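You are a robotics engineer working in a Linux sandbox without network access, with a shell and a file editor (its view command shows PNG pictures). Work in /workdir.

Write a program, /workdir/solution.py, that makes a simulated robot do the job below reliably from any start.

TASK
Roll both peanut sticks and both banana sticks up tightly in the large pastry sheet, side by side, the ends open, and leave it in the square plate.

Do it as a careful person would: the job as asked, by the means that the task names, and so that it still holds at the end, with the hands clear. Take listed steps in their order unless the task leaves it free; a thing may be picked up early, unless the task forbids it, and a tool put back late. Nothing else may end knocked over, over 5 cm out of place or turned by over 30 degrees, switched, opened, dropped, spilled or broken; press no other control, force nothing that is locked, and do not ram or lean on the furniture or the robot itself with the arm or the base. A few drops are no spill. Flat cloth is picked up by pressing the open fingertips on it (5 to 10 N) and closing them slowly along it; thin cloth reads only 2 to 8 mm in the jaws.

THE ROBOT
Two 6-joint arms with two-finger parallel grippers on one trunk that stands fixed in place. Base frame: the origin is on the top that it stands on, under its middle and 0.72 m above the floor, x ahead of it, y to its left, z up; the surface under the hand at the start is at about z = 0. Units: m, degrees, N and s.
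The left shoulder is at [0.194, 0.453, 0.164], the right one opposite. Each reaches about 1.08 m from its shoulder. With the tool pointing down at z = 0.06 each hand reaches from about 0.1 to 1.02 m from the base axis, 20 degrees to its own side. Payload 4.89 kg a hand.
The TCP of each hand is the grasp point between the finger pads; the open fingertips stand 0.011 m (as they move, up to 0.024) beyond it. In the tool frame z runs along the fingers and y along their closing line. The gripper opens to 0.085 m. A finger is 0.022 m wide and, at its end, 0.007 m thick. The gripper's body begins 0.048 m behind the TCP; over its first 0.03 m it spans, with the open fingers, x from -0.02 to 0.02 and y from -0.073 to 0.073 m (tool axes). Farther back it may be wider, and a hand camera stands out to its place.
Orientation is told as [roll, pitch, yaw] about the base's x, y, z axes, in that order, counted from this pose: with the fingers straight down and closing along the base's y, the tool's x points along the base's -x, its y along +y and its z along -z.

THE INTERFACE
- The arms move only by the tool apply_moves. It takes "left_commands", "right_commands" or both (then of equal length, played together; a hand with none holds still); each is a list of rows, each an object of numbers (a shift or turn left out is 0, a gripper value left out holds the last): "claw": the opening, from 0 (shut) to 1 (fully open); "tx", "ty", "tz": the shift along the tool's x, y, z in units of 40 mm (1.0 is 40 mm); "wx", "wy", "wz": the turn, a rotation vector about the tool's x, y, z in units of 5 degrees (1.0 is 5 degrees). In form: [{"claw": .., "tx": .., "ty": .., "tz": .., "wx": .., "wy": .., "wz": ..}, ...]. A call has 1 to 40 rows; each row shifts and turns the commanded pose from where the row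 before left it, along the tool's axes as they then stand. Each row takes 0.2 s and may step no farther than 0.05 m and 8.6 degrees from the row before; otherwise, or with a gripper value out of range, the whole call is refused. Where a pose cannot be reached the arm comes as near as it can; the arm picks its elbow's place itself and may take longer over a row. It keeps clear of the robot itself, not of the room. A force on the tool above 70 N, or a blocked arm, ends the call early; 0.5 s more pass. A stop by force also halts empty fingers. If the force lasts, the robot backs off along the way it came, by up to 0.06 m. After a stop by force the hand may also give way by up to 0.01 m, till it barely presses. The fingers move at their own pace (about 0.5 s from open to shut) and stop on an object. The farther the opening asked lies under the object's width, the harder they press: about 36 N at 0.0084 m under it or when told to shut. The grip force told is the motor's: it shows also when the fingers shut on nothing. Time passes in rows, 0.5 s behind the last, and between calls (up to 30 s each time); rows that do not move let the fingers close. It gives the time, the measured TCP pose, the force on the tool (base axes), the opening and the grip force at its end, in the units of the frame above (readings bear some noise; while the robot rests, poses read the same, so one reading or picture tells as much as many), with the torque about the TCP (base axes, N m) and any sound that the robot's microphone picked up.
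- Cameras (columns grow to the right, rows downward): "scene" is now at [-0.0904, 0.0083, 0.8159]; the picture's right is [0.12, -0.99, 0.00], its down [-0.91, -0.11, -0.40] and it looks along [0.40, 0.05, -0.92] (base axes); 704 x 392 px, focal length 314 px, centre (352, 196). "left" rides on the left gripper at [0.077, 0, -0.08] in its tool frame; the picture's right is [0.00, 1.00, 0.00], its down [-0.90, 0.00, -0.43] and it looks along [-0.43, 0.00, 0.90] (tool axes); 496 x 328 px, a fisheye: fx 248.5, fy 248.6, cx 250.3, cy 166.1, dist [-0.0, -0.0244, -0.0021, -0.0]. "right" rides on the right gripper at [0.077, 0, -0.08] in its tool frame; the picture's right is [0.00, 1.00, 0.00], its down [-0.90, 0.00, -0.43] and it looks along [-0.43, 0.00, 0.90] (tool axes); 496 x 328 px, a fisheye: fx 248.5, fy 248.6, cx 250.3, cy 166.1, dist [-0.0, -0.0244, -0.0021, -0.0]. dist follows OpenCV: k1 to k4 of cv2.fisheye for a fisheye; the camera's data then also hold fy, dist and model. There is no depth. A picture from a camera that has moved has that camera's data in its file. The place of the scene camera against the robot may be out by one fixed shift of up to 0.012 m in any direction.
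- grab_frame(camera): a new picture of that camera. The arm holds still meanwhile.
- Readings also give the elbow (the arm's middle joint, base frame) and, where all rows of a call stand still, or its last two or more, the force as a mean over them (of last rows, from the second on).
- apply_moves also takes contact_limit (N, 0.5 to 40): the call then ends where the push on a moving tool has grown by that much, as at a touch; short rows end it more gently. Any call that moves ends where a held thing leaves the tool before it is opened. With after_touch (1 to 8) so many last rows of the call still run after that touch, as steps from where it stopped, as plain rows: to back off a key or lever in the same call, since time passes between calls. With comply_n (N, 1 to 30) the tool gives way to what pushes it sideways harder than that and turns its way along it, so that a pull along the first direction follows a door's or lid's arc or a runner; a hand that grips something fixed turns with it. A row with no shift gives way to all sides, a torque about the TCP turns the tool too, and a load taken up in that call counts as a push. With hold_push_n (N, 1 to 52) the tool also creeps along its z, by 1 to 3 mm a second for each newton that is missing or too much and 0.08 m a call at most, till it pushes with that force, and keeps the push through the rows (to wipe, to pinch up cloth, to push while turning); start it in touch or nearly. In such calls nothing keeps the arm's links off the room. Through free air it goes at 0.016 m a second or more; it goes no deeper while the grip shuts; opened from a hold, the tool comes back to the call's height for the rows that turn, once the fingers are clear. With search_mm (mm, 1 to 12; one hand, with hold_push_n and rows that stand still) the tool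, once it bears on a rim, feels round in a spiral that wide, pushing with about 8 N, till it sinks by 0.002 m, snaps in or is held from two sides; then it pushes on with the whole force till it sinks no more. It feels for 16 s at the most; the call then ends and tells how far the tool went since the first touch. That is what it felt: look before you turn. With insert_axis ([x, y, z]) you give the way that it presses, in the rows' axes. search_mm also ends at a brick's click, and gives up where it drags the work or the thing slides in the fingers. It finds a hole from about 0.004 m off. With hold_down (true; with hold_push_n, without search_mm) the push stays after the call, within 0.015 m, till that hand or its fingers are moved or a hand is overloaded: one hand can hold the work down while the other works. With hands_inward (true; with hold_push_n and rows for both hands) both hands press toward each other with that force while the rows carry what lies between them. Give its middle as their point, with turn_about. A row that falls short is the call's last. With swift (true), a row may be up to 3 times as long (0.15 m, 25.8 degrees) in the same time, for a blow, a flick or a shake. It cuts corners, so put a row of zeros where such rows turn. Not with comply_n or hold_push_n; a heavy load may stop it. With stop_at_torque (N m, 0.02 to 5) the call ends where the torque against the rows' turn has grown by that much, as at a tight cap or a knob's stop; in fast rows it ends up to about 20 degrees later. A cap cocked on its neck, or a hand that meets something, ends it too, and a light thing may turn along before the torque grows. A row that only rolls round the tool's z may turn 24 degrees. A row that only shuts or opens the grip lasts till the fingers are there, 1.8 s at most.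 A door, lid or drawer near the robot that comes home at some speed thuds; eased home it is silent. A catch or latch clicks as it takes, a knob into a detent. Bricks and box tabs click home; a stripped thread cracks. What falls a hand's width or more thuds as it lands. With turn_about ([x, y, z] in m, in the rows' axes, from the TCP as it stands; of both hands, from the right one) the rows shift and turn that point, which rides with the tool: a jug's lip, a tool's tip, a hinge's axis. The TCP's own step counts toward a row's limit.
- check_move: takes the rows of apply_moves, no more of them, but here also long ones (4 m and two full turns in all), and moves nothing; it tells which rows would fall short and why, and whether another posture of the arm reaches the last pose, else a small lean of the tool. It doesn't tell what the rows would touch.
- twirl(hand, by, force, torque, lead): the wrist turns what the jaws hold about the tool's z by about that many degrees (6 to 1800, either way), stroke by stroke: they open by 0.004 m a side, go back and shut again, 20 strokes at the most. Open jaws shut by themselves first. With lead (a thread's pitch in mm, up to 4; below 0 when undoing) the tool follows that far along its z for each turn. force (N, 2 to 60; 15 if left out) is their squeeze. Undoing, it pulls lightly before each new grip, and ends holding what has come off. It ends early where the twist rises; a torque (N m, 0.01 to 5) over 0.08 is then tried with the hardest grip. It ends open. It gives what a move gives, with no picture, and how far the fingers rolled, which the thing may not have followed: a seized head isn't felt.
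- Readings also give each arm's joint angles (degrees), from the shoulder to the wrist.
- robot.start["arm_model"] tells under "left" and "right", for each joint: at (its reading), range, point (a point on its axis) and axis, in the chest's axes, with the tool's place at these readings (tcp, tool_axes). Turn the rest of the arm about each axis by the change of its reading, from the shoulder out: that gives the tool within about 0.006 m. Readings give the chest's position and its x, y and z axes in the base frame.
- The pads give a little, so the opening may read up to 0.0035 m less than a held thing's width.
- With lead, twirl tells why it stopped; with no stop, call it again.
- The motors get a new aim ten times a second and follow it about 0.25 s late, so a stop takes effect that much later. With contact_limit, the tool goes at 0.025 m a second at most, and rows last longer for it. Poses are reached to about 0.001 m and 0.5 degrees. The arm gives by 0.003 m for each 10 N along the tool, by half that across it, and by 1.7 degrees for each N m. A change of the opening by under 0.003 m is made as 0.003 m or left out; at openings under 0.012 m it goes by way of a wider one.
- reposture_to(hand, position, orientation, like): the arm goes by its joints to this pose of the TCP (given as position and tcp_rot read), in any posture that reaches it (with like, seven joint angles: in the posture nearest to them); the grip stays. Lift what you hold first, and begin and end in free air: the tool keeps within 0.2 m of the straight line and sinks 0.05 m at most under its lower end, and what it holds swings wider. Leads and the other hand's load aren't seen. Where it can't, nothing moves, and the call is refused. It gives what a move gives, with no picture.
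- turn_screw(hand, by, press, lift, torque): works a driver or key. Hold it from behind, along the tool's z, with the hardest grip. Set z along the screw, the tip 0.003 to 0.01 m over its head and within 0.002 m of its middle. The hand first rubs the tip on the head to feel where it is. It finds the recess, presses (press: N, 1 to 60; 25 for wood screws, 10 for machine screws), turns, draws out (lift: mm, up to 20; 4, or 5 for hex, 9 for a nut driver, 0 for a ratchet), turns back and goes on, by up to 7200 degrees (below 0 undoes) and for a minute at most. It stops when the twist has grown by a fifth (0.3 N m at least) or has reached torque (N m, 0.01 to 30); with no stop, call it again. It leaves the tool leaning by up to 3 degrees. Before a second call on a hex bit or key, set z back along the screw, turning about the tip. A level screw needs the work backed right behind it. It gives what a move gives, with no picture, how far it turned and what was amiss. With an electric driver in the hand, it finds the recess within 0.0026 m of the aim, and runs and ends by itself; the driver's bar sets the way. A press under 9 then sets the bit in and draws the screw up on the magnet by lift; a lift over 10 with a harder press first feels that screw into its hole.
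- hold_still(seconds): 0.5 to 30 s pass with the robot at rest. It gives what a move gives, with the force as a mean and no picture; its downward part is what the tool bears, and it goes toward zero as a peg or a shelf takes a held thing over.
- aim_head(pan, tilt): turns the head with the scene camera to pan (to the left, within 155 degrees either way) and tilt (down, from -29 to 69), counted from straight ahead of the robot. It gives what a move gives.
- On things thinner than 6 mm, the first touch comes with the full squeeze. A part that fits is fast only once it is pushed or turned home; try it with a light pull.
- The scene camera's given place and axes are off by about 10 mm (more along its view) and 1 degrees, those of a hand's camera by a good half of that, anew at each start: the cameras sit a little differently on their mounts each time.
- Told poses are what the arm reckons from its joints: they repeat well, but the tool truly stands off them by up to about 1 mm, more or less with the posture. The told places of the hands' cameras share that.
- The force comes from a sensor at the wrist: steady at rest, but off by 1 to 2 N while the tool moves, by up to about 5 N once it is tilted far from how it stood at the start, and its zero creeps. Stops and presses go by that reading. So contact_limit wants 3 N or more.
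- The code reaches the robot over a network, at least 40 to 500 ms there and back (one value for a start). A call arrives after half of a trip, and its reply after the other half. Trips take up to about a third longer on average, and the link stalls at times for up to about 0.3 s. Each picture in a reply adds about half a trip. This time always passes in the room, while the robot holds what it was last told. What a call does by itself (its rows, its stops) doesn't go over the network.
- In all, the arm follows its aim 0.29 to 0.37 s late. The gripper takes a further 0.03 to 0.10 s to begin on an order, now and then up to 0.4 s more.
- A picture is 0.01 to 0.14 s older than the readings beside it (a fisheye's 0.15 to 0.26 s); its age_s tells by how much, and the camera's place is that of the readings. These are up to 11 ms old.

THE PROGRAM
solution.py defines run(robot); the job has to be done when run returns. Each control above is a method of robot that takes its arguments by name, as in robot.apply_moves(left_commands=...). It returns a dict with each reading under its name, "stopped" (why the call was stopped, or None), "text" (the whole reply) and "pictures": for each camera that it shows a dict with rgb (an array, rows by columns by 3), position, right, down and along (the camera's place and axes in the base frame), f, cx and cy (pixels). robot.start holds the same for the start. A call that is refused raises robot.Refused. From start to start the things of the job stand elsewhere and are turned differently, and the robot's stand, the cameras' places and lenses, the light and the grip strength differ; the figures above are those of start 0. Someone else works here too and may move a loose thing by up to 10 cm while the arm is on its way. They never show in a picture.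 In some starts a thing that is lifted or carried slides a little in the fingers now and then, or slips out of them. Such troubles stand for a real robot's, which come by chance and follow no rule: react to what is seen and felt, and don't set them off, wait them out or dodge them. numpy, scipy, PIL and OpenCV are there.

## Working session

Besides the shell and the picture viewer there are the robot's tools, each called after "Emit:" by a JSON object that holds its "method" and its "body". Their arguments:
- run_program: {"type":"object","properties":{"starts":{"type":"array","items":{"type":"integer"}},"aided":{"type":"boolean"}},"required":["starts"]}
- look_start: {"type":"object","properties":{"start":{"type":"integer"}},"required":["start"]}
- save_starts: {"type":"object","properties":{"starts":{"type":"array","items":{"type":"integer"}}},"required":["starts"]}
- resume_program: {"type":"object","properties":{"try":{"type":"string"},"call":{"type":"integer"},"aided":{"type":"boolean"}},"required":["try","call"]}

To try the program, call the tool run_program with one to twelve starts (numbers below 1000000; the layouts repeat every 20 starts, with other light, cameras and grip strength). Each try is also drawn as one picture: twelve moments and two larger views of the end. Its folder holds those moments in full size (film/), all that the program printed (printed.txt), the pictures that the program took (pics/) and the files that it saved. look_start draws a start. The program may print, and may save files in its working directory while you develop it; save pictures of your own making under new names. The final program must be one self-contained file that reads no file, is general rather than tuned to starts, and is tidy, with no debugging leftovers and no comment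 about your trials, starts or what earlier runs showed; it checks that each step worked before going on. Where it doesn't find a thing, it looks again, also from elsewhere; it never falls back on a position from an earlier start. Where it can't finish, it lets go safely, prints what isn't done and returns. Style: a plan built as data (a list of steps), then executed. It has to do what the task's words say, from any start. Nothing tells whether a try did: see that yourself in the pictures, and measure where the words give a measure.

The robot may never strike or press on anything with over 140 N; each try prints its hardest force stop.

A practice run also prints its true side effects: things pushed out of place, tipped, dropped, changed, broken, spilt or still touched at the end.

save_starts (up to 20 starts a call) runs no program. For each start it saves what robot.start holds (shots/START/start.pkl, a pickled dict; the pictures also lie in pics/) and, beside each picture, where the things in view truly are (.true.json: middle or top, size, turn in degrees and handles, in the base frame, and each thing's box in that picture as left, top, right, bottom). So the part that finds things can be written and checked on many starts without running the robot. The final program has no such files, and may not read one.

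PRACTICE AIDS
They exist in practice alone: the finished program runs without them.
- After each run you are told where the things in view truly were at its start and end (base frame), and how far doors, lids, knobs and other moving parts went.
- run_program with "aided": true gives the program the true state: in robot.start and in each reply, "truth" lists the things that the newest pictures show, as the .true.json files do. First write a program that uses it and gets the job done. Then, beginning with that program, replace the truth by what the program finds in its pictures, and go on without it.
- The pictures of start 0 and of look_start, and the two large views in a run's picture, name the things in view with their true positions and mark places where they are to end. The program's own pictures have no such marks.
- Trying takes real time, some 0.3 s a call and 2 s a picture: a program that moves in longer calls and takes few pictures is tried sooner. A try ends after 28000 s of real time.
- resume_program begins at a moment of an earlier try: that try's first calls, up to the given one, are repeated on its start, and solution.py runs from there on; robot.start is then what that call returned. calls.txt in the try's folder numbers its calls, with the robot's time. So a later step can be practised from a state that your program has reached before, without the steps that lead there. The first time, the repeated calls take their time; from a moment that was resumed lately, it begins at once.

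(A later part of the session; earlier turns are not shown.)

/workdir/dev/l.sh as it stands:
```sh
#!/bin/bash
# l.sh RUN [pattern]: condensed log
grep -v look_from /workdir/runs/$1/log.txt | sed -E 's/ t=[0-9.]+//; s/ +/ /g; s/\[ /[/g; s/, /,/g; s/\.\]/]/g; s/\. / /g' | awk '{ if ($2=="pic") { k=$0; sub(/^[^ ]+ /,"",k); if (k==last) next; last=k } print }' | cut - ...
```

Emit:
{"method": "run_program", "body": {"starts": [15,4,301,305,306,309,310,312], "aided": true}}

```text
start 15: the program ran to its end; ended at 198 s after 134 calls; force stops 0; side effects: none; picture: runs/046_start15/film.png
truly, at the start (base frame, m): plate top [0.48, -0.201, 0.004], turned 90.0 degrees; large pastry sheet middle [0.235, -0.013, 0.008], its own corners [[0.158, 0.075, 0.008], [0.122, -0.045, 0.008], [0.312, -0.102, 0.008], [0.348, 0.018, 0.008]], 100% lying open; peanut stick middle [0.243, 0.294, 0.012], turned 0.0 degrees; peanut stick middle [0.243, 0.253, 0.012], turned 0.0 degrees; banana stick middle [0.243, 0.212, 0.012], turned 0.0 degrees; banana stick middle [0.243, 0.171, 0.012], turned 0.0 degrees; wide bowl middle [0.462, 0.023, 0.041], turned 90.0 degrees; peanut middle [0.43, 0.148, 0.023], turned 103.0 degrees; peanut middle [0.444, 0.139, 0.021], turned -14.0 degrees; pastry wrapper middle [0.462, 0.014, 0.01], its own corners [[0.491, 0.004, 0.012], [0.475, 0.04, 0.008], [0.436, 0.027, 0.006], [0.453, -0.016, 0.01]], 100% lying open; pastry brush middle [0.245, 0.44, 0.006], turned -94.0 degrees; pastry wrapper middle [0.469, 0.016, 0.01], its own corners [[0.505, 0.012, 0.014], [0.477, 0.047, 0.006], [0.435, 0.021, 0.006], [0.457, -0.016, 0.01]], 100% lying open; peanut middle [0.431, 0.158, 0.023], turned 95.0 degrees; peanut middle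 [0.463, 0.134, 0.02], turned 14.0 degrees; peanut middle [0.449, 0.153, 0.023], turned -28.0 degrees; pastry wrapper middle [0.466, 0.003, 0.009], its own corners [[0.494, -0.014, 0.015], [0.487, 0.025, 0.008], [0.439, 0.019, 0.005], [0.443, -0.019, 0.01]], 100% lying open
truly, at the end (base frame, m): plate top [0.48, -0.201, 0.004], turned 90.0 degrees; large pastry sheet middle [0.468, -0.208, 0.025], its own corners [[0.497, -0.263, 0.032], [0.416, -0.176, 0.034], [0.441, -0.146, 0.033], [0.527, -0.233, 0.033]], 31% lying open; peanut stick middle [0.477, -0.199, 0.013], turned -46.0 degrees; peanut stick middle [0.465, -0.212, 0.013], turned -46.0 degrees; banana stick middle [0.461, -0.21, 0.029], turned -45.0 degrees; square plate middle [0.48, -0.201, 0.018], turned 90.0 degrees; peanut roll middle [0.514, -0.165, 0.009], turned 123.0 degrees; peanut roll middle [0.521, -0.154, 0.009], turned 123.0 degrees; peanut roll middle [0.53, -0.147, 0.009], turned 123.0 degrees; peanut roll middle [0.538, -0.141, 0.011], turned 126.0 degrees; wide bowl middle [0.462, 0.023, 0.041], turned 90.0 degrees; pastry wrapper middle [0.462, 0.014, 0.01], its own corners [[0.491, 0.004, 0.012], [0.475, 0.04, 0.008], [0.436, 0.027, 0.006], [0.453, -0.016, 0.01]], 100% lying open; pastry wrapper middle [0.469, 0.016, 0.01], its own corners [[0.505, 0.012, 0.014], [0.477, 0.047, 0.006], [0.435, 0.021, 0.006], [0.457, -0.016, 0.01]], 100% lying open; pastry wrapper middle [0.483, 0.01, 0.011], its own corners [[0.51, -0.009, 0.022], [0.496, 0.035, 0.009], [0.455, 0.027, 0.008], [0.466, -0.011, 0.01]], 100% lying open; pastry wrapper middle [0.48, 0.016, 0.009], its own corners [[0.514, -0.002, 0.023], [0.493, 0.041, 0.008], [0.448, 0.034, 0.006], [0.462, -0.008, 0.008]], 100% lying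 open; pastry wrapper middle [0.484, 0.023, 0.008], its own corners [[0.517, 0.007, 0.022], [0.499, 0.046, 0.011], [0.452, 0.038, 0.006], [0.464, -0.001, 0.008]], 100% lying open
The roll lies in the plate.

start 4: the program ran to its end; ended at 224 s after 140 calls; force stops 0; side effects: none; picture: runs/046_start4/film.png
truly, at the start (base frame, m): plate top [0.43, -0.151, 0.004], turned 90.0 degrees; large pastry sheet middle [0.199, 0.058, 0.008], its own corners [[0.101, 0.122, 0.008], [0.099, -0.003, 0.008], [0.297, -0.006, 0.008], [0.299, 0.119, 0.008]], 100% lying open; peanut stick middle [0.187, 0.328, 0.012], turned 0.0 degrees; peanut stick middle [0.186, 0.287, 0.012], turned 0.0 degrees; banana stick middle [0.186, 0.246, 0.012], turned 0.0 degrees; banana stick middle [0.186, 0.205, 0.012], turned 0.0 degrees; wide bowl middle [0.412, 0.073, 0.041], turned 90.0 degrees; pastry wrapper middle [0.433, 0.06, 0.011], its own corners [[0.46, 0.041, 0.022], [0.446, 0.085, 0.009], [0.405, 0.077, 0.008], [0.416, 0.039, 0.01]], 100% lying open; pastry wrapper middle [0.448, 0.088, 0.01], its own corners [[0.467, 0.068, 0.02], [0.458, 0.111, 0.027], [0.431, 0.107, 0.004], [0.431, 0.062, 0.004]], 93% lying open; pastry wrapper middle [0.43, 0.066, 0.009], its own corners [[0.464, 0.048, 0.023], [0.443, 0.091, 0.008], [0.398, 0.084, 0.006], [0.412, 0.042, 0.008]], 100% lying open; pastry wrapper middle [0.434, 0.073, 0.008], its own corners [[0.467, 0.057, 0.022], [0.449, 0.096, 0.011], [0.402, 0.088, 0.006], [0.414, 0.049, 0.008]], 100% lying open; pastry wrapper middle [0.425, 0.049, 0.008], its own corners [[0.449, 0.033, 0.019], [0.451, 0.071, 0.006], [0.395, 0.065, 0.005], [0.404, 0.028, 0.01]], 100% lying open; pastry wrapper middle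 [0.419, 0.066, 0.01], its own corners [[0.455, 0.062, 0.014], [0.427, 0.097, 0.006], [0.385, 0.071, 0.006], [0.407, 0.034, 0.01]], 100% lying open; pastry wrapper middle [0.416, 0.053, 0.009], its own corners [[0.444, 0.036, 0.015], [0.437, 0.075, 0.008], [0.389, 0.069, 0.005], [0.393, 0.031, 0.01]], 100% lying open; pastry wrapper middle [0.412, 0.064, 0.01], its own corners [[0.441, 0.054, 0.012], [0.425, 0.09, 0.008], [0.386, 0.077, 0.006], [0.403, 0.034, 0.01]], 100% lying open; pastry wrapper middle [0.431, 0.077, 0.007], its own corners [[0.466, 0.066, 0.02], [0.445, 0.106, 0.012], [0.395, 0.085, 0.005], [0.413, 0.05, 0.008]], 100% lying open
truly, at the end (base frame, m): plate top [0.429, -0.151, 0.004], turned 90.0 degrees; large pastry sheet middle [0.425, -0.152, 0.025], its own corners [[0.448, -0.21, 0.033], [0.369, -0.12, 0.035], [0.403, -0.09, 0.019], [0.484, -0.184, 0.02]], 25% lying open; peanut stick middle [0.429, -0.147, 0.013], turned -47.0 degrees; peanut stick middle [0.417, -0.158, 0.013], turned -47.0 degrees; square plate middle [0.429, -0.151, 0.018], turned 90.0 degrees; peanut roll middle [0.464, -0.115, 0.009], turned 123.0 degrees; peanut roll middle [0.471, -0.104, 0.009], turned 123.0 degrees; peanut roll middle [0.48, -0.097, 0.009], turned 123.0 degrees; peanut roll middle [0.488, -0.091, 0.011], turned 126.0 degrees; pastry wrapper middle [0.416, 0.053, 0.009], its own corners [[0.444, 0.036, 0.015], [0.437, 0.075, 0.008], [0.389, 0.069, 0.005], [0.393, 0.031, 0.01]], 100% lying open; pastry wrapper middle [0.425, 0.049, 0.008], its own corners [[0.449, 0.033, 0.019], [0.451, 0.071, 0.006], [0.395, 0.065, 0.005], [0.404, 0.028, 0.01]], 100% lying open; wide bowl middle [0.412, 0.073, 0.041], turned 90.0 degrees; pastry wrapper middle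 [0.412, 0.064, 0.01], its own corners [[0.441, 0.054, 0.012], [0.425, 0.09, 0.008], [0.386, 0.077, 0.006], [0.403, 0.034, 0.01]], 100% lying open; pastry wrapper middle [0.433, 0.06, 0.011], its own corners [[0.46, 0.041, 0.022], [0.446, 0.085, 0.009], [0.405, 0.077, 0.008], [0.416, 0.039, 0.01]], 100% lying open; pastry wrapper middle [0.419, 0.066, 0.01], its own corners [[0.455, 0.062, 0.014], [0.427, 0.097, 0.006], [0.385, 0.071, 0.006], [0.407, 0.034, 0.01]], 100% lying open; pastry wrapper middle [0.412, 0.068, 0.009], its own corners [[0.437, 0.051, 0.011], [0.434, 0.094, 0.006], [0.389, 0.082, 0.006], [0.387, 0.043, 0.006]], 100% lying open
The roll lies in the plate.

start 301: the program ran to its end; ended at 270 s after 147 calls; force stops 0; side effects: none; picture: runs/046_start301/film.png
truly, at the start (base frame, m): plate top [0.48, -0.151, 0.004], turned 90.0 degrees; large pastry sheet middle [0.267, 0.051, 0.008], its own corners [[0.166, 0.111, 0.008], [0.17, -0.014, 0.008], [0.368, -0.009, 0.008], [0.364, 0.116, 0.008]], 100% lying open; peanut stick middle [0.243, 0.344, 0.012], turned 0.0 degrees; peanut stick middle [0.243, 0.303, 0.012], turned 0.0 degrees; banana stick middle [0.243, 0.262, 0.012], turned 0.0 degrees; banana stick middle [0.243, 0.221, 0.012], turned 0.0 degrees; wide bowl middle [0.462, 0.073, 0.041], turned 90.0 degrees; pastry wrapper middle [0.462, 0.064, 0.01], its own corners [[0.491, 0.054, 0.012], [0.475, 0.09, 0.008], [0.436, 0.077, 0.006], [0.453, 0.034, 0.01]], 100% lying open; pastry wrapper middle [0.469, 0.066, 0.01], its own corners [[0.505, 0.062, 0.014], [0.477, 0.097, 0.006], [0.435, 0.071, 0.006], [0.457, 0.034, 0.01]], 100% lying open; pastry wrapper middle [0.498, 0.088, 0.01], its own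 corners [[0.517, 0.068, 0.02], [0.508, 0.111, 0.027], [0.481, 0.107, 0.004], [0.481, 0.062, 0.004]], 93% lying open; pastry wrapper middle [0.483, 0.06, 0.011], its own corners [[0.51, 0.041, 0.022], [0.496, 0.085, 0.009], [0.455, 0.077, 0.008], [0.466, 0.039, 0.01]], 100% lying open; pastry wrapper middle [0.462, 0.068, 0.009], its own corners [[0.487, 0.051, 0.011], [0.484, 0.094, 0.006], [0.439, 0.082, 0.006], [0.437, 0.043, 0.006]], 100% lying open; pastry wrapper middle [0.48, 0.066, 0.009], its own corners [[0.514, 0.048, 0.023], [0.493, 0.091, 0.008], [0.448, 0.084, 0.006], [0.462, 0.042, 0.008]], 100% lying open; pastry wrapper middle [0.484, 0.073, 0.008], its own corners [[0.517, 0.057, 0.022], [0.499, 0.096, 0.011], [0.452, 0.088, 0.006], [0.464, 0.049, 0.008]], 100% lying open; pastry wrapper middle [0.481, 0.077, 0.007], its own corners [[0.516, 0.066, 0.02], [0.495, 0.106, 0.012], [0.445, 0.085, 0.005], [0.463, 0.05, 0.008]], 100% lying open; pastry wrapper middle [0.466, 0.053, 0.009], its own corners [[0.494, 0.036, 0.015], [0.487, 0.075, 0.008], [0.439, 0.069, 0.005], [0.443, 0.031, 0.01]], 100% lying open
truly, at the end (base frame, m): large pastry sheet middle [0.473, -0.151, 0.026], its own corners [[0.494, -0.21, 0.032], [0.417, -0.118, 0.034], [0.451, -0.09, 0.023], [0.532, -0.182, 0.025]], 25% lying open; peanut stick middle [0.476, -0.144, 0.013], turned -47.0 degrees; peanut stick middle [0.464, -0.155, 0.013], turned -47.0 degrees; square plate middle [0.479, -0.151, 0.018], turned 90.0 degrees; peanut roll middle [0.514, -0.115, 0.009], turned 123.0 degrees; peanut roll middle [0.521, -0.104, 0.009], turned 123.0 degrees; peanut roll middle [0.53, -0.097, 0.009], turned 123.0 degrees; peanut roll middle [0.538, -0.091, 0.011], turned 126.0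 degrees; pastry wrapper middle [0.475, 0.049, 0.008], its own corners [[0.499, 0.033, 0.019], [0.501, 0.071, 0.006], [0.445, 0.065, 0.005], [0.454, 0.028, 0.01]], 100% lying open; wide bowl middle [0.462, 0.073, 0.041], turned 90.0 degrees; pastry wrapper middle [0.462, 0.064, 0.01], its own corners [[0.491, 0.054, 0.012], [0.475, 0.09, 0.008], [0.436, 0.077, 0.006], [0.453, 0.034, 0.01]], 100% lying open; pastry wrapper middle [0.483, 0.06, 0.011], its own corners [[0.51, 0.041, 0.022], [0.496, 0.085, 0.009], [0.455, 0.077, 0.008], [0.466, 0.039, 0.01]], 100% lying open; pastry wrapper middle [0.462, 0.068, 0.009], its own corners [[0.487, 0.051, 0.011], [0.484, 0.094, 0.006], [0.439, 0.082, 0.006], [0.437, 0.043, 0.006]], 100% lying open; pastry wrapper middle [0.469, 0.066, 0.01], its own corners [[0.505, 0.062, 0.014], [0.477, 0.097, 0.006], [0.435, 0.071, 0.006], [0.457, 0.034, 0.01]], 100% lying open; pastry wrapper middle [0.48, 0.066, 0.009], its own corners [[0.514, 0.048, 0.023], [0.493, 0.091, 0.008], [0.448, 0.084, 0.006], [0.462, 0.042, 0.008]], 100% lying open; pastry wrapper middle [0.484, 0.073, 0.008], its own corners [[0.517, 0.057, 0.022], [0.499, 0.096, 0.011], [0.452, 0.088, 0.006], [0.464, 0.049, 0.008]], 100% lying open
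The roll lies in the plate.

start 305: the program ran to its end; ended at 236 s after 129 calls; force stops 0; side effects: none; picture: runs/046_start305/film.png
truly, at the start (base frame, m): plate top [0.48, -0.151, 0.004], turned 90.0 degrees; large pastry sheet middle [0.249, 0.034, 0.008], its own corners [[0.148, 0.094, 0.008], [0.152, -0.031, 0.008], [0.35, -0.025, 0.008], [0.346, 0.1, 0.008]], 100% lying open; peanut stick middle [0.243, 0.344, 0.012], turned 0.0 degrees; peanut stick middle [0.243, 0.303, 0.012], turned 0.0 degrees; banana stick middle [0.243, 0.262, 0.012], turned 0.0 degrees; banana stick middle [0.243, 0.221, 0.012], turned 0.0 degrees; wide bowl middle [0.462, 0.073, 0.041], turned 90.0 degrees; pastry wrapper middle [0.483, 0.06, 0.011], its own corners [[0.51, 0.041, 0.022], [0.496, 0.085, 0.009], [0.455, 0.077, 0.008], [0.466, 0.039, 0.01]], 100% lying open; pastry wrapper middle [0.466, 0.053, 0.009], its own corners [[0.494, 0.036, 0.015], [0.487, 0.075, 0.008], [0.439, 0.069, 0.005], [0.443, 0.031, 0.01]], 100% lying open; pastry wrapper middle [0.462, 0.064, 0.01], its own corners [[0.491, 0.054, 0.012], [0.475, 0.09, 0.008], [0.436, 0.077, 0.006], [0.453, 0.034, 0.01]], 100% lying open; pastry wrapper middle [0.475, 0.049, 0.008], its own corners [[0.499, 0.033, 0.019], [0.501, 0.071, 0.006], [0.445, 0.065, 0.005], [0.454, 0.028, 0.01]], 100% lying open; pastry wrapper middle [0.469, 0.066, 0.01], its own corners [[0.505, 0.062, 0.014], [0.477, 0.097, 0.006], [0.435, 0.071, 0.006], [0.457, 0.034, 0.01]], 100% lying open; pastry wrapper middle [0.464, 0.044, 0.006], its own corners [[0.485, 0.035, 0.007], [0.466, 0.072, 0.004], [0.442, 0.052, 0.004], [0.461, 0.019, 0.019]], 100% lying open; pastry wrapper middle [0.48,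 0.066, 0.009], its own corners [[0.514, 0.048, 0.023], [0.493, 0.091, 0.008], [0.448, 0.084, 0.006], [0.462, 0.042, 0.008]], 100% lying open; pastry wrapper middle [0.462, 0.068, 0.009], its own corners [[0.487, 0.051, 0.011], [0.484, 0.094, 0.006], [0.439, 0.082, 0.006], [0.437, 0.043, 0.006]], 100% lying open; pastry wrapper middle [0.484, 0.073, 0.008], its own corners [[0.517, 0.057, 0.022], [0.499, 0.096, 0.011], [0.452, 0.088, 0.006], [0.464, 0.049, 0.008]], 100% lying open
truly, at the end (base frame, m): large pastry sheet middle [0.475, -0.151, 0.025], its own corners [[0.506, -0.208, 0.037], [0.42, -0.123, 0.033], [0.45, -0.092, 0.013], [0.532, -0.181, 0.016]], 25% lying open; peanut stick middle [0.479, -0.148, 0.013], turned -46.0 degrees; peanut stick middle [0.467, -0.158, 0.013], turned -46.0 degrees; banana stick middle [0.466, -0.158, 0.029], turned -46.0 degrees; square plate middle [0.479, -0.151, 0.018], turned 90.0 degrees; peanut roll middle [0.514, -0.115, 0.009], turned 123.0 degrees; peanut roll middle [0.521, -0.104, 0.009], turned 123.0 degrees; peanut roll middle [0.53, -0.097, 0.009], turned 123.0 degrees; peanut roll middle [0.538, -0.091, 0.011], turned 126.0 degrees; wide bowl middle [0.462, 0.073, 0.041], turned 90.0 degrees; pastry wrapper middle [0.462, 0.064, 0.01], its own corners [[0.491, 0.054, 0.012], [0.475, 0.09, 0.008], [0.436, 0.077, 0.006], [0.453, 0.034, 0.01]], 100% lying open; pastry wrapper middle [0.469, 0.066, 0.01], its own corners [[0.505, 0.062, 0.014], [0.477, 0.097, 0.006], [0.435, 0.071, 0.006], [0.457, 0.034, 0.01]], 100% lying open; pastry wrapper middle [0.483, 0.06, 0.011], its own corners [[0.51, 0.041, 0.022], [0.496, 0.085, 0.009], [0.455, 0.077, 0.008], [0.466, 0.039, 0.01]], 100% lying open; pastry wrapper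 middle [0.48, 0.066, 0.009], its own corners [[0.514, 0.048, 0.023], [0.493, 0.091, 0.008], [0.448, 0.084, 0.006], [0.462, 0.042, 0.008]], 100% lying open; pastry wrapper middle [0.484, 0.073, 0.008], its own corners [[0.517, 0.057, 0.022], [0.499, 0.096, 0.011], [0.452, 0.088, 0.006], [0.464, 0.049, 0.008]], 100% lying open; pastry wrapper middle [0.481, 0.077, 0.007], its own corners [[0.516, 0.066, 0.02], [0.495, 0.106, 0.012], [0.445, 0.085, 0.005], [0.463, 0.05, 0.008]], 100% lying open
The roll lies in the plate.

start 306: the program ran to its end; ended at 214 s after 156 calls; force stops 0; side effects: none; picture: runs/046_start306/film.png
truly, at the start (base frame, m): plate top [0.48, -0.201, 0.004], turned 90.0 degrees; large pastry sheet middle [0.244, 0.005, 0.008], its own corners [[0.154, 0.081, 0.008], [0.137, -0.043, 0.008], [0.333, -0.071, 0.008], [0.35, 0.053, 0.008]], 100% lying open; peanut stick middle [0.243, 0.294, 0.012], turned 0.0 degrees; peanut stick middle [0.243, 0.253, 0.012], turned 0.0 degrees; banana stick middle [0.243, 0.212, 0.012], turned 0.0 degrees; banana stick middle [0.243, 0.171, 0.012], turned 0.0 degrees; wide bowl middle [0.462, 0.023, 0.041], turned 90.0 degrees; pastry wrapper middle [0.483, 0.01, 0.011], its own corners [[0.51, -0.009, 0.022], [0.496, 0.035, 0.009], [0.455, 0.027, 0.008], [0.466, -0.011, 0.01]], 100% lying open; pastry wrapper middle [0.462, 0.014, 0.01], its own corners [[0.491, 0.004, 0.012], [0.475, 0.04, 0.008], [0.436, 0.027, 0.006], [0.453, -0.016, 0.01]], 100% lying open; pastry wrapper middle [0.469, 0.016, 0.01], its own corners [[0.505, 0.012, 0.014], [0.477, 0.047, 0.006], [0.435, 0.021, 0.006], [0.457, -0.016, 0.01]], 100% lying open; pastry wrapper middle [0.466, 0.003, 0.009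], its own corners [[0.494, -0.014, 0.015], [0.487, 0.025, 0.008], [0.439, 0.019, 0.005], [0.443, -0.019, 0.01]], 100% lying open; pastry wrapper middle [0.48, 0.016, 0.009], its own corners [[0.514, -0.002, 0.023], [0.493, 0.041, 0.008], [0.448, 0.034, 0.006], [0.462, -0.008, 0.008]], 100% lying open; pastry wrapper middle [0.462, 0.018, 0.009], its own corners [[0.487, 0.001, 0.011], [0.484, 0.044, 0.006], [0.439, 0.032, 0.006], [0.437, -0.007, 0.006]], 100% lying open; pastry wrapper middle [0.475, -0.001, 0.008], its own corners [[0.499, -0.017, 0.019], [0.501, 0.021, 0.006], [0.445, 0.015, 0.005], [0.454, -0.022, 0.01]], 100% lying open; pastry wrapper middle [0.484, 0.023, 0.008], its own corners [[0.517, 0.007, 0.022], [0.499, 0.046, 0.011], [0.452, 0.038, 0.006], [0.464, -0.001, 0.008]], 100% lying open; pastry wrapper middle [0.498, 0.038, 0.01], its own corners [[0.517, 0.018, 0.02], [0.508, 0.061, 0.027], [0.481, 0.057, 0.004], [0.481, 0.012, 0.004]], 93% lying open
truly, at the end (base frame, m): plate top [0.48, -0.201, 0.004], turned 90.0 degrees; large pastry sheet middle [0.469, -0.207, 0.014], its own corners [[0.506, -0.255, 0.017], [0.425, -0.166, 0.019], [0.416, -0.166, 0.012], [0.506, -0.25, 0.005]], 45% lying open; peanut stick middle [0.493, -0.188, 0.013], turned -47.0 degrees; peanut stick middle [0.47, -0.208, 0.014], turned -47.0 degrees; square plate middle [0.48, -0.201, 0.018], turned 90.0 degrees; peanut roll middle [0.514, -0.165, 0.009], turned 123.0 degrees; peanut roll middle [0.521, -0.154, 0.009], turned 123.0 degrees; peanut roll middle [0.53, -0.147, 0.009], turned 123.0 degrees; peanut roll middle [0.538, -0.141, 0.011], turned 127.0 degrees; pastry wrapper middle [0.466, 0.003, 0.009], its own corners [[0.494, -0.014, 0.015], [0.487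, 0.025, 0.008], [0.439, 0.019, 0.005], [0.443, -0.019, 0.01]], 100% lying open; pastry wrapper middle [0.475, -0.001, 0.008], its own corners [[0.499, -0.017, 0.019], [0.501, 0.021, 0.006], [0.445, 0.015, 0.005], [0.454, -0.022, 0.01]], 100% lying open; wide bowl middle [0.462, 0.023, 0.041], turned 90.0 degrees; pastry wrapper middle [0.462, 0.014, 0.01], its own corners [[0.491, 0.004, 0.012], [0.475, 0.04, 0.008], [0.436, 0.027, 0.006], [0.453, -0.016, 0.01]], 100% lying open; pastry wrapper middle [0.483, 0.01, 0.011], its own corners [[0.51, -0.009, 0.022], [0.496, 0.035, 0.009], [0.455, 0.027, 0.008], [0.466, -0.011, 0.01]], 100% lying open; pastry wrapper middle [0.469, 0.016, 0.01], its own corners [[0.505, 0.012, 0.014], [0.477, 0.047, 0.006], [0.435, 0.021, 0.006], [0.457, -0.016, 0.01]], 100% lying open; pastry wrapper middle [0.48, 0.016, 0.009], its own corners [[0.514, -0.002, 0.023], [0.493, 0.041, 0.008], [0.448, 0.034, 0.006], [0.462, -0.008, 0.008]], 100% lying open
Could not put the roll in the plate: the roll does not lie in the plate.
Could not put the roll in the plate: something is in the way of the fingers.
The roll lies in the plate.

start 309: the program ran to its end; ended at 231 s after 135 calls; force stops 0; side effects: none; picture: runs/046_start309/film.png
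truly, at the start (base frame, m): plate top [0.48, -0.201, 0.004], turned 90.0 degrees; large pastry sheet middle [0.235, -0.003, 0.008], its own corners [[0.135, 0.058, 0.008], [0.136, -0.067, 0.008], [0.334, -0.065, 0.008], [0.333, 0.06, 0.008]], 100% lying open; peanut stick middle [0.237, 0.283, 0.012], turned 4.0 degrees; peanut stick middle [0.24, 0.243, 0.012], turned 4.0 degrees; banana stick middle [0.243, 0.202, 0.012], turned 4.0 degrees; banana stick middle [0.246, 0.161, 0.012], turned 4.0 degrees; wide bowl middle [0.462, 0.023, 0.041], turned 90.0 degrees; pastry wrapper middle [0.483, 0.01, 0.011], its own corners [[0.51, -0.009, 0.022], [0.496, 0.035, 0.009], [0.455, 0.027, 0.008], [0.466, -0.011, 0.01]], 100% lying open; pastry wrapper middle [0.462, 0.014, 0.01], its own corners [[0.491, 0.004, 0.012], [0.475, 0.04, 0.008], [0.436, 0.027, 0.006], [0.453, -0.016, 0.01]], 100% lying open; pastry wrapper middle [0.469, 0.016, 0.01], its own corners [[0.505, 0.012, 0.014], [0.477, 0.047, 0.006], [0.435, 0.021, 0.006], [0.457, -0.016, 0.01]], 100% lying open; pastry wrapper middle [0.48, 0.016, 0.009], its own corners [[0.514, -0.002, 0.023], [0.493, 0.041, 0.008], [0.448, 0.034, 0.006], [0.462, -0.008, 0.008]], 100% lying open; pastry wrapper middle [0.462, 0.018, 0.009], its own corners [[0.487, 0.001, 0.011], [0.484, 0.044, 0.006], [0.439, 0.032, 0.006], [0.437, -0.007, 0.006]], 100% lying open; pastry wrapper middle [0.498, 0.038, 0.01], its own corners [[0.517, 0.018, 0.02], [0.508, 0.061, 0.027], [0.481, 0.057, 0.004], [0.481, 0.012, 0.004]], 93% lying open; pastry wrapper middle [0.466, 0.003, 0.009], its own corners [[0.494, -0.014, 0.015], [0.487, 0.025, 0.008], [0.439, 0.019, 0.005], [0.443, -0.019, 0.01]], 100% lying open; pastry wrapper middle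 [0.484, 0.023, 0.008], its own corners [[0.517, 0.007, 0.022], [0.499, 0.046, 0.011], [0.452, 0.038, 0.006], [0.464, -0.001, 0.008]], 100% lying open; pastry wrapper middle [0.481, 0.027, 0.007], its own corners [[0.516, 0.016, 0.02], [0.495, 0.056, 0.012], [0.445, 0.035, 0.005], [0.463, 0.0, 0.008]], 100% lying open
truly, at the end (base frame, m): plate top [0.479, -0.201, 0.004], turned 90.0 degrees; large pastry sheet middle [0.473, -0.202, 0.025], its own corners [[0.495, -0.257, 0.036], [0.42, -0.17, 0.036], [0.449, -0.14, 0.018], [0.529, -0.232, 0.016]], 25% lying open; peanut stick middle [0.478, -0.199, 0.013], turned -46.0 degrees; peanut stick middle [0.466, -0.21, 0.013], turned -46.0 degrees; square plate middle [0.479, -0.201, 0.018], turned 90.0 degrees; peanut roll middle [0.514, -0.165, 0.009], turned 123.0 degrees; peanut roll middle [0.521, -0.154, 0.009], turned 123.0 degrees; peanut roll middle [0.53, -0.147, 0.009], turned 123.0 degrees; peanut roll middle [0.538, -0.141, 0.011], turned 126.0 degrees; pastry wrapper middle [0.466, 0.003, 0.009], its own corners [[0.494, -0.014, 0.015], [0.487, 0.025, 0.008], [0.439, 0.019, 0.005], [0.443, -0.019, 0.01]], 100% lying open; pastry wrapper middle [0.475, -0.001, 0.008], its own corners [[0.499, -0.017, 0.019], [0.501, 0.021, 0.006], [0.445, 0.015, 0.005], [0.454, -0.022, 0.01]], 100% lying open; wide bowl middle [0.462, 0.023, 0.041], turned 90.0 degrees; pastry wrapper middle [0.462, 0.014, 0.01], its own corners [[0.491, 0.004, 0.012], [0.475, 0.04, 0.008], [0.436, 0.027, 0.006], [0.453, -0.016, 0.01]], 100% lying open; pastry wrapper middle [0.462, 0.018, 0.009], its own corners [[0.487, 0.001, 0.011], [0.484, 0.044, 0.006], [0.439, 0.032, 0.006], [0.437, -0.007, 0.006]], 100% lying open; pastry wrapper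 middle [0.469, 0.016, 0.01], its own corners [[0.505, 0.012, 0.014], [0.477, 0.047, 0.006], [0.435, 0.021, 0.006], [0.457, -0.016, 0.01]], 100% lying open; pastry wrapper middle [0.483, 0.01, 0.011], its own corners [[0.51, -0.009, 0.022], [0.496, 0.035, 0.009], [0.455, 0.027, 0.008], [0.466, -0.011, 0.01]], 100% lying open
The roll lies in the plate.

start 310: the program ran to its end; ended at 192 s after 126 calls; force stops 0; side effects: none; picture: runs/046_start310/film.png
truly, at the start (base frame, m): plate top [0.48, -0.151, 0.004], turned 90.0 degrees; large pastry sheet middle [0.25, 0.043, 0.008], its own corners [[0.167, 0.125, 0.008], [0.14, 0.003, 0.008], [0.334, -0.039, 0.008], [0.36, 0.083, 0.008]], 100% lying open; peanut stick middle [0.24, 0.333, 0.012], turned 4.0 degrees; peanut stick middle [0.242, 0.292, 0.012], turned 4.0 degrees; banana stick middle [0.245, 0.251, 0.012], turned 4.0 degrees; banana stick middle [0.248, 0.21, 0.012], turned 4.0 degrees; wide bowl middle [0.462, 0.073, 0.041], turned 90.0 degrees; pastry wrapper middle [0.483, 0.06, 0.011], its own corners [[0.51, 0.041, 0.022], [0.496, 0.085, 0.009], [0.455, 0.077, 0.008], [0.466, 0.039, 0.01]], 100% lying open; pastry wrapper middle [0.462, 0.064, 0.01], its own corners [[0.491, 0.054, 0.012], [0.475, 0.09, 0.008], [0.436, 0.077, 0.006], [0.453, 0.034, 0.01]], 100% lying open; pastry wrapper middle [0.469, 0.066, 0.01], its own corners [[0.505, 0.062, 0.014], [0.477, 0.097, 0.006], [0.435, 0.071, 0.006], [0.457, 0.034, 0.01]], 100% lying open; pastry wrapper middle [0.466, 0.053, 0.009], its own corners [[0.494, 0.036, 0.015], [0.487, 0.075, 0.008], [0.439, 0.069, 0.005], [0.443, 0.031, 0.01]], 100% lying open; pastry wrapper middle [0.48, 0.066, 0.009], its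 own corners [[0.514, 0.048, 0.023], [0.493, 0.091, 0.008], [0.448, 0.084, 0.006], [0.462, 0.042, 0.008]], 100% lying open; pastry wrapper middle [0.475, 0.049, 0.008], its own corners [[0.499, 0.033, 0.019], [0.501, 0.071, 0.006], [0.445, 0.065, 0.005], [0.454, 0.028, 0.01]], 100% lying open; pastry wrapper middle [0.462, 0.068, 0.009], its own corners [[0.487, 0.051, 0.011], [0.484, 0.094, 0.006], [0.439, 0.082, 0.006], [0.437, 0.043, 0.006]], 100% lying open; pastry wrapper middle [0.464, 0.044, 0.006], its own corners [[0.485, 0.035, 0.007], [0.466, 0.072, 0.004], [0.442, 0.052, 0.004], [0.461, 0.019, 0.019]], 100% lying open; pastry wrapper middle [0.484, 0.073, 0.008], its own corners [[0.517, 0.057, 0.022], [0.499, 0.096, 0.011], [0.452, 0.088, 0.006], [0.464, 0.049, 0.008]], 100% lying open
truly, at the end (base frame, m): large pastry sheet middle [0.474, -0.154, 0.026], its own corners [[0.498, -0.211, 0.032], [0.417, -0.124, 0.034], [0.449, -0.092, 0.025], [0.535, -0.181, 0.026]], 25% lying open; peanut stick middle [0.479, -0.148, 0.013], turned -45.0 degrees; peanut stick middle [0.466, -0.158, 0.013], turned -45.0 degrees; square plate middle [0.479, -0.151, 0.018], turned 90.0 degrees; peanut roll middle [0.514, -0.115, 0.009], turned 123.0 degrees; peanut roll middle [0.521, -0.104, 0.009], turned 123.0 degrees; peanut roll middle [0.53, -0.097, 0.009], turned 123.0 degrees; peanut roll middle [0.538, -0.091, 0.011], turned 126.0 degrees; wide bowl middle [0.462, 0.073, 0.041], turned 90.0 degrees; pastry wrapper middle [0.462, 0.064, 0.01], its own corners [[0.491, 0.054, 0.012], [0.475, 0.09, 0.008], [0.436, 0.077, 0.006], [0.453, 0.034, 0.01]], 100% lying open; pastry wrapper middle [0.469, 0.066, 0.01], its own corners [[0.505, 0.062, 0.014], [0.477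, 0.097, 0.006], [0.435, 0.071, 0.006], [0.457, 0.034, 0.01]], 100% lying open; pastry wrapper middle [0.483, 0.06, 0.011], its own corners [[0.51, 0.041, 0.022], [0.496, 0.085, 0.009], [0.455, 0.077, 0.008], [0.466, 0.039, 0.01]], 100% lying open; pastry wrapper middle [0.48, 0.066, 0.009], its own corners [[0.514, 0.048, 0.023], [0.493, 0.091, 0.008], [0.448, 0.084, 0.006], [0.462, 0.042, 0.008]], 100% lying open; pastry wrapper middle [0.484, 0.073, 0.008], its own corners [[0.517, 0.057, 0.022], [0.499, 0.096, 0.011], [0.452, 0.088, 0.006], [0.464, 0.049, 0.008]], 100% lying open; pastry wrapper middle [0.481, 0.077, 0.007], its own corners [[0.516, 0.066, 0.02], [0.495, 0.106, 0.012], [0.445, 0.085, 0.005], [0.463, 0.05, 0.008]], 100% lying open; pastry wrapper middle [0.498, 0.088, 0.01], its own corners [[0.517, 0.068, 0.02], [0.508, 0.111, 0.027], [0.481, 0.107, 0.004], [0.481, 0.062, 0.004]], 93% lying open
The roll lies in the plate.

start 312: the program ran to its end; ended at 267 s after 154 calls; force stops 0; side effects: none; picture: runs/046_start312/film.png
truly, at the start (base frame, m): plate top [0.485, -0.203, 0.004], turned 90.0 degrees; large pastry sheet middle [0.269, 0.002, 0.008], its own corners [[0.171, 0.066, 0.008], [0.169, -0.059, 0.008], [0.367, -0.062, 0.008], [0.369, 0.063, 0.008]], 100% lying open; peanut stick middle [0.243, 0.294, 0.012], turned 0.0 degrees; peanut stick middle [0.243, 0.253, 0.012], turned 0.0 degrees; banana stick middle [0.243, 0.212, 0.012], turned 0.0 degrees; banana stick middle [0.243, 0.171, 0.012], turned 0.0 degrees; wide bowl middle [0.462, 0.023, 0.041], turned 90.0 degrees; pastry brush middle [0.245, 0.44, 0.006], turned -94.0 degrees; pastry wrapper middle [0.462, 0.015, 0.01], its own corners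 [[0.491, 0.004, 0.012], [0.475, 0.04, 0.008], [0.436, 0.028, 0.006], [0.453, -0.016, 0.01]], 100% lying open; pastry wrapper middle [0.462, 0.018, 0.009], its own corners [[0.487, 0.001, 0.011], [0.484, 0.044, 0.006], [0.439, 0.032, 0.006], [0.437, -0.007, 0.006]], 100% lying open; pastry wrapper middle [0.469, 0.016, 0.01], its own corners [[0.505, 0.012, 0.014], [0.477, 0.047, 0.006], [0.435, 0.021, 0.006], [0.457, -0.016, 0.01]], 100% lying open; pastry wrapper middle [0.466, 0.003, 0.009], its own corners [[0.494, -0.014, 0.015], [0.487, 0.025, 0.008], [0.439, 0.019, 0.005], [0.443, -0.019, 0.01]], 100% lying open; pastry wrapper middle [0.483, 0.01, 0.011], its own corners [[0.51, -0.009, 0.022], [0.496, 0.035, 0.009], [0.455, 0.027, 0.008], [0.466, -0.011, 0.01]], 100% lying open; pastry wrapper middle [0.464, -0.006, 0.006], its own corners [[0.485, -0.014, 0.007], [0.466, 0.022, 0.004], [0.442, 0.002, 0.004], [0.461, -0.031, 0.019]], 100% lying open; peanut middle [0.43, 0.148, 0.023], turned 103.0 degrees; pastry wrapper middle [0.48, 0.016, 0.009], its own corners [[0.514, -0.002, 0.023], [0.493, 0.041, 0.008], [0.448, 0.034, 0.006], [0.462, -0.007, 0.008]], 100% lying open
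truly, at the end (base frame, m): plate top [0.485, -0.203, 0.004], turned 90.0 degrees; large pastry sheet middle [0.467, -0.216, 0.016], its own corners [[0.507, -0.265, 0.033], [0.423, -0.177, 0.034], [0.397, -0.182, 0.013], [0.45, -0.294, 0.013]], 45% lying open; peanut stick middle [0.483, -0.2, 0.013], turned -45.0 degrees; peanut stick middle [0.469, -0.21, 0.013], turned -45.0 degrees; banana stick middle [0.469, -0.212, 0.029], turned -46.0 degrees; square plate middle [0.485, -0.203, 0.018], turned 90.0 degrees; peanut roll middle [0.519, -0.167, 0.009], turned 123.0 degrees; peanut roll middle [0.526, -0.156, 0.009], turned 123.0 degrees; peanut roll middle [0.536, -0.149, 0.009], turned 123.0 degrees; peanut roll middle [0.544, -0.143, 0.011], turned 126.0 degrees; wide bowl middle [0.462, 0.023, 0.041], turned 90.0 degrees; pastry wrapper middle [0.462, 0.015, 0.01], its own corners [[0.491, 0.004, 0.012], [0.475, 0.04, 0.008], [0.436, 0.028, 0.006], [0.453, -0.016, 0.01]], 100% lying open; pastry wrapper middle [0.484, 0.023, 0.008], its own corners [[0.517, 0.008, 0.022], [0.499, 0.047, 0.011], [0.452, 0.038, 0.006], [0.464, -0.001, 0.008]], 100% lying open; pastry wrapper middle [0.481, 0.027, 0.007], its own corners [[0.516, 0.017, 0.02], [0.495, 0.057, 0.012], [0.445, 0.036, 0.005], [0.463, 0.0, 0.008]], 100% lying open; rolling board middle [0.269, 0.002, 0.004], turned -91.0 degrees; pastry wrapper middle [0.498, 0.038, 0.01], its own corners [[0.517, 0.018, 0.02], [0.508, 0.061, 0.027], [0.481, 0.057, 0.004], [0.481, 0.013, 0.004]], 93% lying open
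The roll lies in the plate.
```

```bash
cd /workdir; python3 dev/sum.py runs/046_* | grep -v "_wind" | awk '/^##/{print; next} {l=$0} /serv/{a[n++]=$0; if (n%3==0) print}' | cut -c1-150; dev/l.sh 046_start306 190 | sed -n '/put the roll in the plate call/,$p'; dev/l.sh 046_start312 170 | sed -n '/wind the inner flap/,/tighten the roll/p'
```

```text
## runs/046_start15 slides 3 regrips 6 ['!! The roll lies in the plate.']
   v131_serv sticks [[1,10,-8],[2,-8,-8],[-1,7,8],[-2,-9,8]] corners [[-20,11],[-18,13],[21,12],[22,12]]
## runs/046_start301 slides 4 regrips 4 ['!! The roll lies in the plate.']
   v144_serv sticks [[-3,8,-8],[-3,-8,-8],[0,8,8],[-1,-9,8]] corners [[-24,11],[-17,13],[27,2],[23,4]]
## runs/046_start305 slides 2 regrips 4 ['!! The roll lies in the plate.']
   v126_serv sticks [[-1,8,-8],[-2,-8,-8],[-1,8,8],[-3,-9,8]] corners [[-14,16],[-17,12],[26,-8],[23,-5]]
## runs/046_start306 slides 2 regrips 4 ['!! Could not put the roll in the plate: the roll does not lie in the plate.', '[140] descend l11 t=201.3 p=[
   v125_serv sticks [[3,22,-4],[2,1,-4],[3,11,10],[1,-35,-4]] corners [[-4,2],[-3,4],[-22,-2],[-11,-10]]
   v134_serv sticks [[3,22,-4],[2,1,-4],[3,11,10],[1,-35,-4]] corners [[-4,2],[-3,4],[-22,-2],[-11,-10]]
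   v147_serv sticks [[5,26,-2],[4,-5,-2],[4,10,6],[2,-30,-2]] corners [[-11,2],[-9,4],[-16,-4],[-7,-10]]
## runs/046_start309 slides 3 regrips 4 ['!! The roll lies in the plate.']
   v121_serv sticks [[4,8,-8],[3,-9,-8],[2,9,8],[3,-9,8]] corners [[-19,15],[-12,14],[28,-3],[22,-6]]
## runs/046_start310 slides 2 regrips 4 ['!! The roll lies in the plate.']
   v112_serv sticks [[0,8,-8],[-2,-8,-8],[1,8,8],[-1,-8,8]] corners [[-20,11],[-18,13],[27,4],[26,3]]
## runs/046_start312 slides 4 regrips 6 ['!! The roll lies in the plate.']
   v128_serv sticks [[0,8,-8],[-2,-8,-8],[1,8,8],[-1,-8,8]] corners [[-18,12],[-18,14],[14,16],[18,16]]
   v142_serv sticks [[7,9,-8],[4,-8,-8],[8,8,8],[5,-9,8]] corners [[-20,12],[-17,13],[-39,-8],[-81,-8]]
   v151_serv sticks [[7,9,-8],[4,-8,-8],[8,8,8],[5,-9,8]] corners [[-20,12],[-17,13],[-39,-8],[-81,-8]]
## runs/046_start4 slides 3 regrips 4 ['!! The roll lies in the plate.']
   v137_serv sticks [[-1,9,-8],[-1,-8,-8],[-2,8,8],[-2,-9,8]] corners [[-21,12],[-17,14],[28,-2],[23,-1]]
== put the roll in the plate call 111
 seen a closed roll B(250.6,6.6,38 y173.6 129.2x42.8)
[115] serve l2 p=[248.8 8.1 81.2] r=[-0.2,-0.1,-6.5] F=[-0.2,-0.3,0.0] w=52.0 g=0.1 
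[116] descend l10 p=[247.3 8.2 32.6] r=[0.3,-0.2,-6.0] F=[-0.1,0.3,-0.1] w=52.0 g=0.3 
[117] serve l2 p=[247.4 4.7 34.1] r=[-0.1,0.0,-6.0] F=[-0.4,-0.1,-0.5] w=40.0 g=0.0 
[118] squeeze l3 p=[247.9 5.2 35.1] r=[-0.1,0.0,-6.0] F=[-0.2,0.2,-1.4] w=34.4 g=6.0 
[119] go l13 p=[473.5 -203.2 82.1] r=[-0.1,0.2,-45.7] F=[-0.8,0.2,-1.1] w=34.4 g=5.0 
[120] pic [[504,-255,107],[424,-168,108],[449,-156,91],[520,-234,90]] p[480 -199 70]y-46/18 p[468 -208 65]y-46/18 b[470 -207 84]y-46/164 b[467 -208 101]y-46/91
[121] go l4 p=[474.1 -203.5 31.7] r=[-0.1,0.1,-45.7] F=[-0.8,0.5,-0.6] w=34.4 g=5.4 
[122] carry_roll l6 p=[474 -203.5 82.8] r=[-0.1,0.1,-45.7] F=[-0.2,0.2,-0.8] w=42.4 g=0.1 
[125] pic [[505,-256,19],[424,-168,20],[406,-176,14],[497,-258,7]] p[484 -195 13]y-47 p[468 -208 13]y-47 b[476 -202 27]y-47/135 b[441 -232 13]y-46
 seen a closed roll B(440.1,-225.6,34 y134.8 115.3x38.6)
 seen a closed roll B(439.2,-223.0,34 y135.7 112.4x38.8)
!! Could not put the roll in the plate: the roll does not lie in the plate.
[135] let_go l4 p=[448.7 -234.7 143.6] r=[0.0,0.0,-45.0] F=[-0.2,0.6,-0.7] w=85.2 g=0.0 
 seen a closed roll B(439.5,-223.5,34 y135.1 114.2x38.5)
[139] serve l2 p=[439.5 -223.5 81.8] r=[0.0,-0.1,-44.7] F=[-0.3,0.5,-0.4] w=48.4 g=0.0 
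[140] descend l11 p=[440.2 -223.7 40.3] r=[0.3,-0.2,-44.7] F=[-0.5,-0.5,-0.4] w=48.4 g=0.1 stopped in row 11 (left hand): the force on the tool changed by as much as was asked; the commanded
!! Could not put the roll in the plate: something is in the way of the fingers.
[141] let_go l7 p=[439.5 -222.9 110.6] r=[0.2,-0.2,-44.7] F=[-0.6,0.4,-0.7] w=56.4 g=0.1 
[144] pic [[506,-255,17],[425,-166,19],[416,-166,12],[506,-250,5]] p[493 -188 13]y-47 p[470 -208 14]y-47/45 b[481 -198 22]y-47/135 b[450 -224 13]y-46
 seen a closed roll B(479.0,-195.6,34 y132.6 121.5x38.8)
 seen a closed roll B(479.6,-195.8,34 y132.6 121.0x39.1)
!! The roll lies in the plate.
== wind the inner flap round the sticks call 91
[94] pic [[329,82,24],[210,82,24],[203,-108,8],[328,-113,7]] p[268 6 17]y-1 p[266 -11 17]y-1 b[269 6 33]y-1 b[268 -11 33]y-1
 seen the spread sheet [B(267.8,1.9,8 y-0.5 203.8x199.4) B(268.1,-16.5,8 y89.7 187.0x121.9) True]
[95] pinch_lip l13 p=[269.4 71.4 35.9] r=[-0.3,0.2,-0.3] F=[-0.4,-0.1,0.0] w=1.3 g=24.0 
[97] wind l15 p=[267 -32.6 61.3] r=[60.0,0.0,-0.6] F=[1.3,-1.1,-2.3] w=1.3 g=23.3 
[98] wind l12 p=[266.4 -21.8 99.8] r=[0.0,-0.4,-0.6] F=[-0.4,0.2,-0.3] w=13.6 g=0.1 
[101] pic [[327,-21,38],[207,-16,39],[203,-108,8],[328,-113,7]] p[268 6 17]y-1 p[266 -11 17]y-1 b[269 6 33]y-1 b[268 -11 33]y-1
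 seen the pastry [94.32 22.65 0.00]
== wind the outer flap round them call 101
 seen the hanging end -108.16
[105] scoop l6 p=[266.5 -113.5 34.9] r=[19.8,0.1,-0.9] F=[0.4,-0.5,-0.9] w=22.0 g=0.1 
[106] scoop l14 p=[266.3 -112.6 36.2] r=[34.6,0.2,-0.9] F=[0.9,-0.6,-1.7] w=1.3 g=24.5 
[107] check<wind left hand would fall short: row 13 (row 13: the arm would meet the robot's body; short by 0.01 m and 8.0 degrees; no clear posture
[108] check<wind left hand would fall short: row 12 (row 12: the arm would meet the robot's body; short by 0.004 m and 2.0 degrees; no clear postur
[110] wind l15 p=[268.5 46.8 63.1] r=[-45.1,0.0,-1.0] F=[-2.6,0.5,2.7] w=1.3 g=23.9 
[111] wind l10 p=[268.9 40 99.6] r=[-0.2,0.0,-0.7] F=[0.0,0.3,0.0] w=14.0 g=0.0 
[114] pic [[327,-20,39],[206,-15,40],[206,28,29],[330,27,27]] p[268 5 17]y-1 p[266 -11 17]y-1 b[269 5 33]y-1 b[267 -11 33]y-1
 seen the pastry [22.70 27.98 0.00]
== tighten the roll call 114
```

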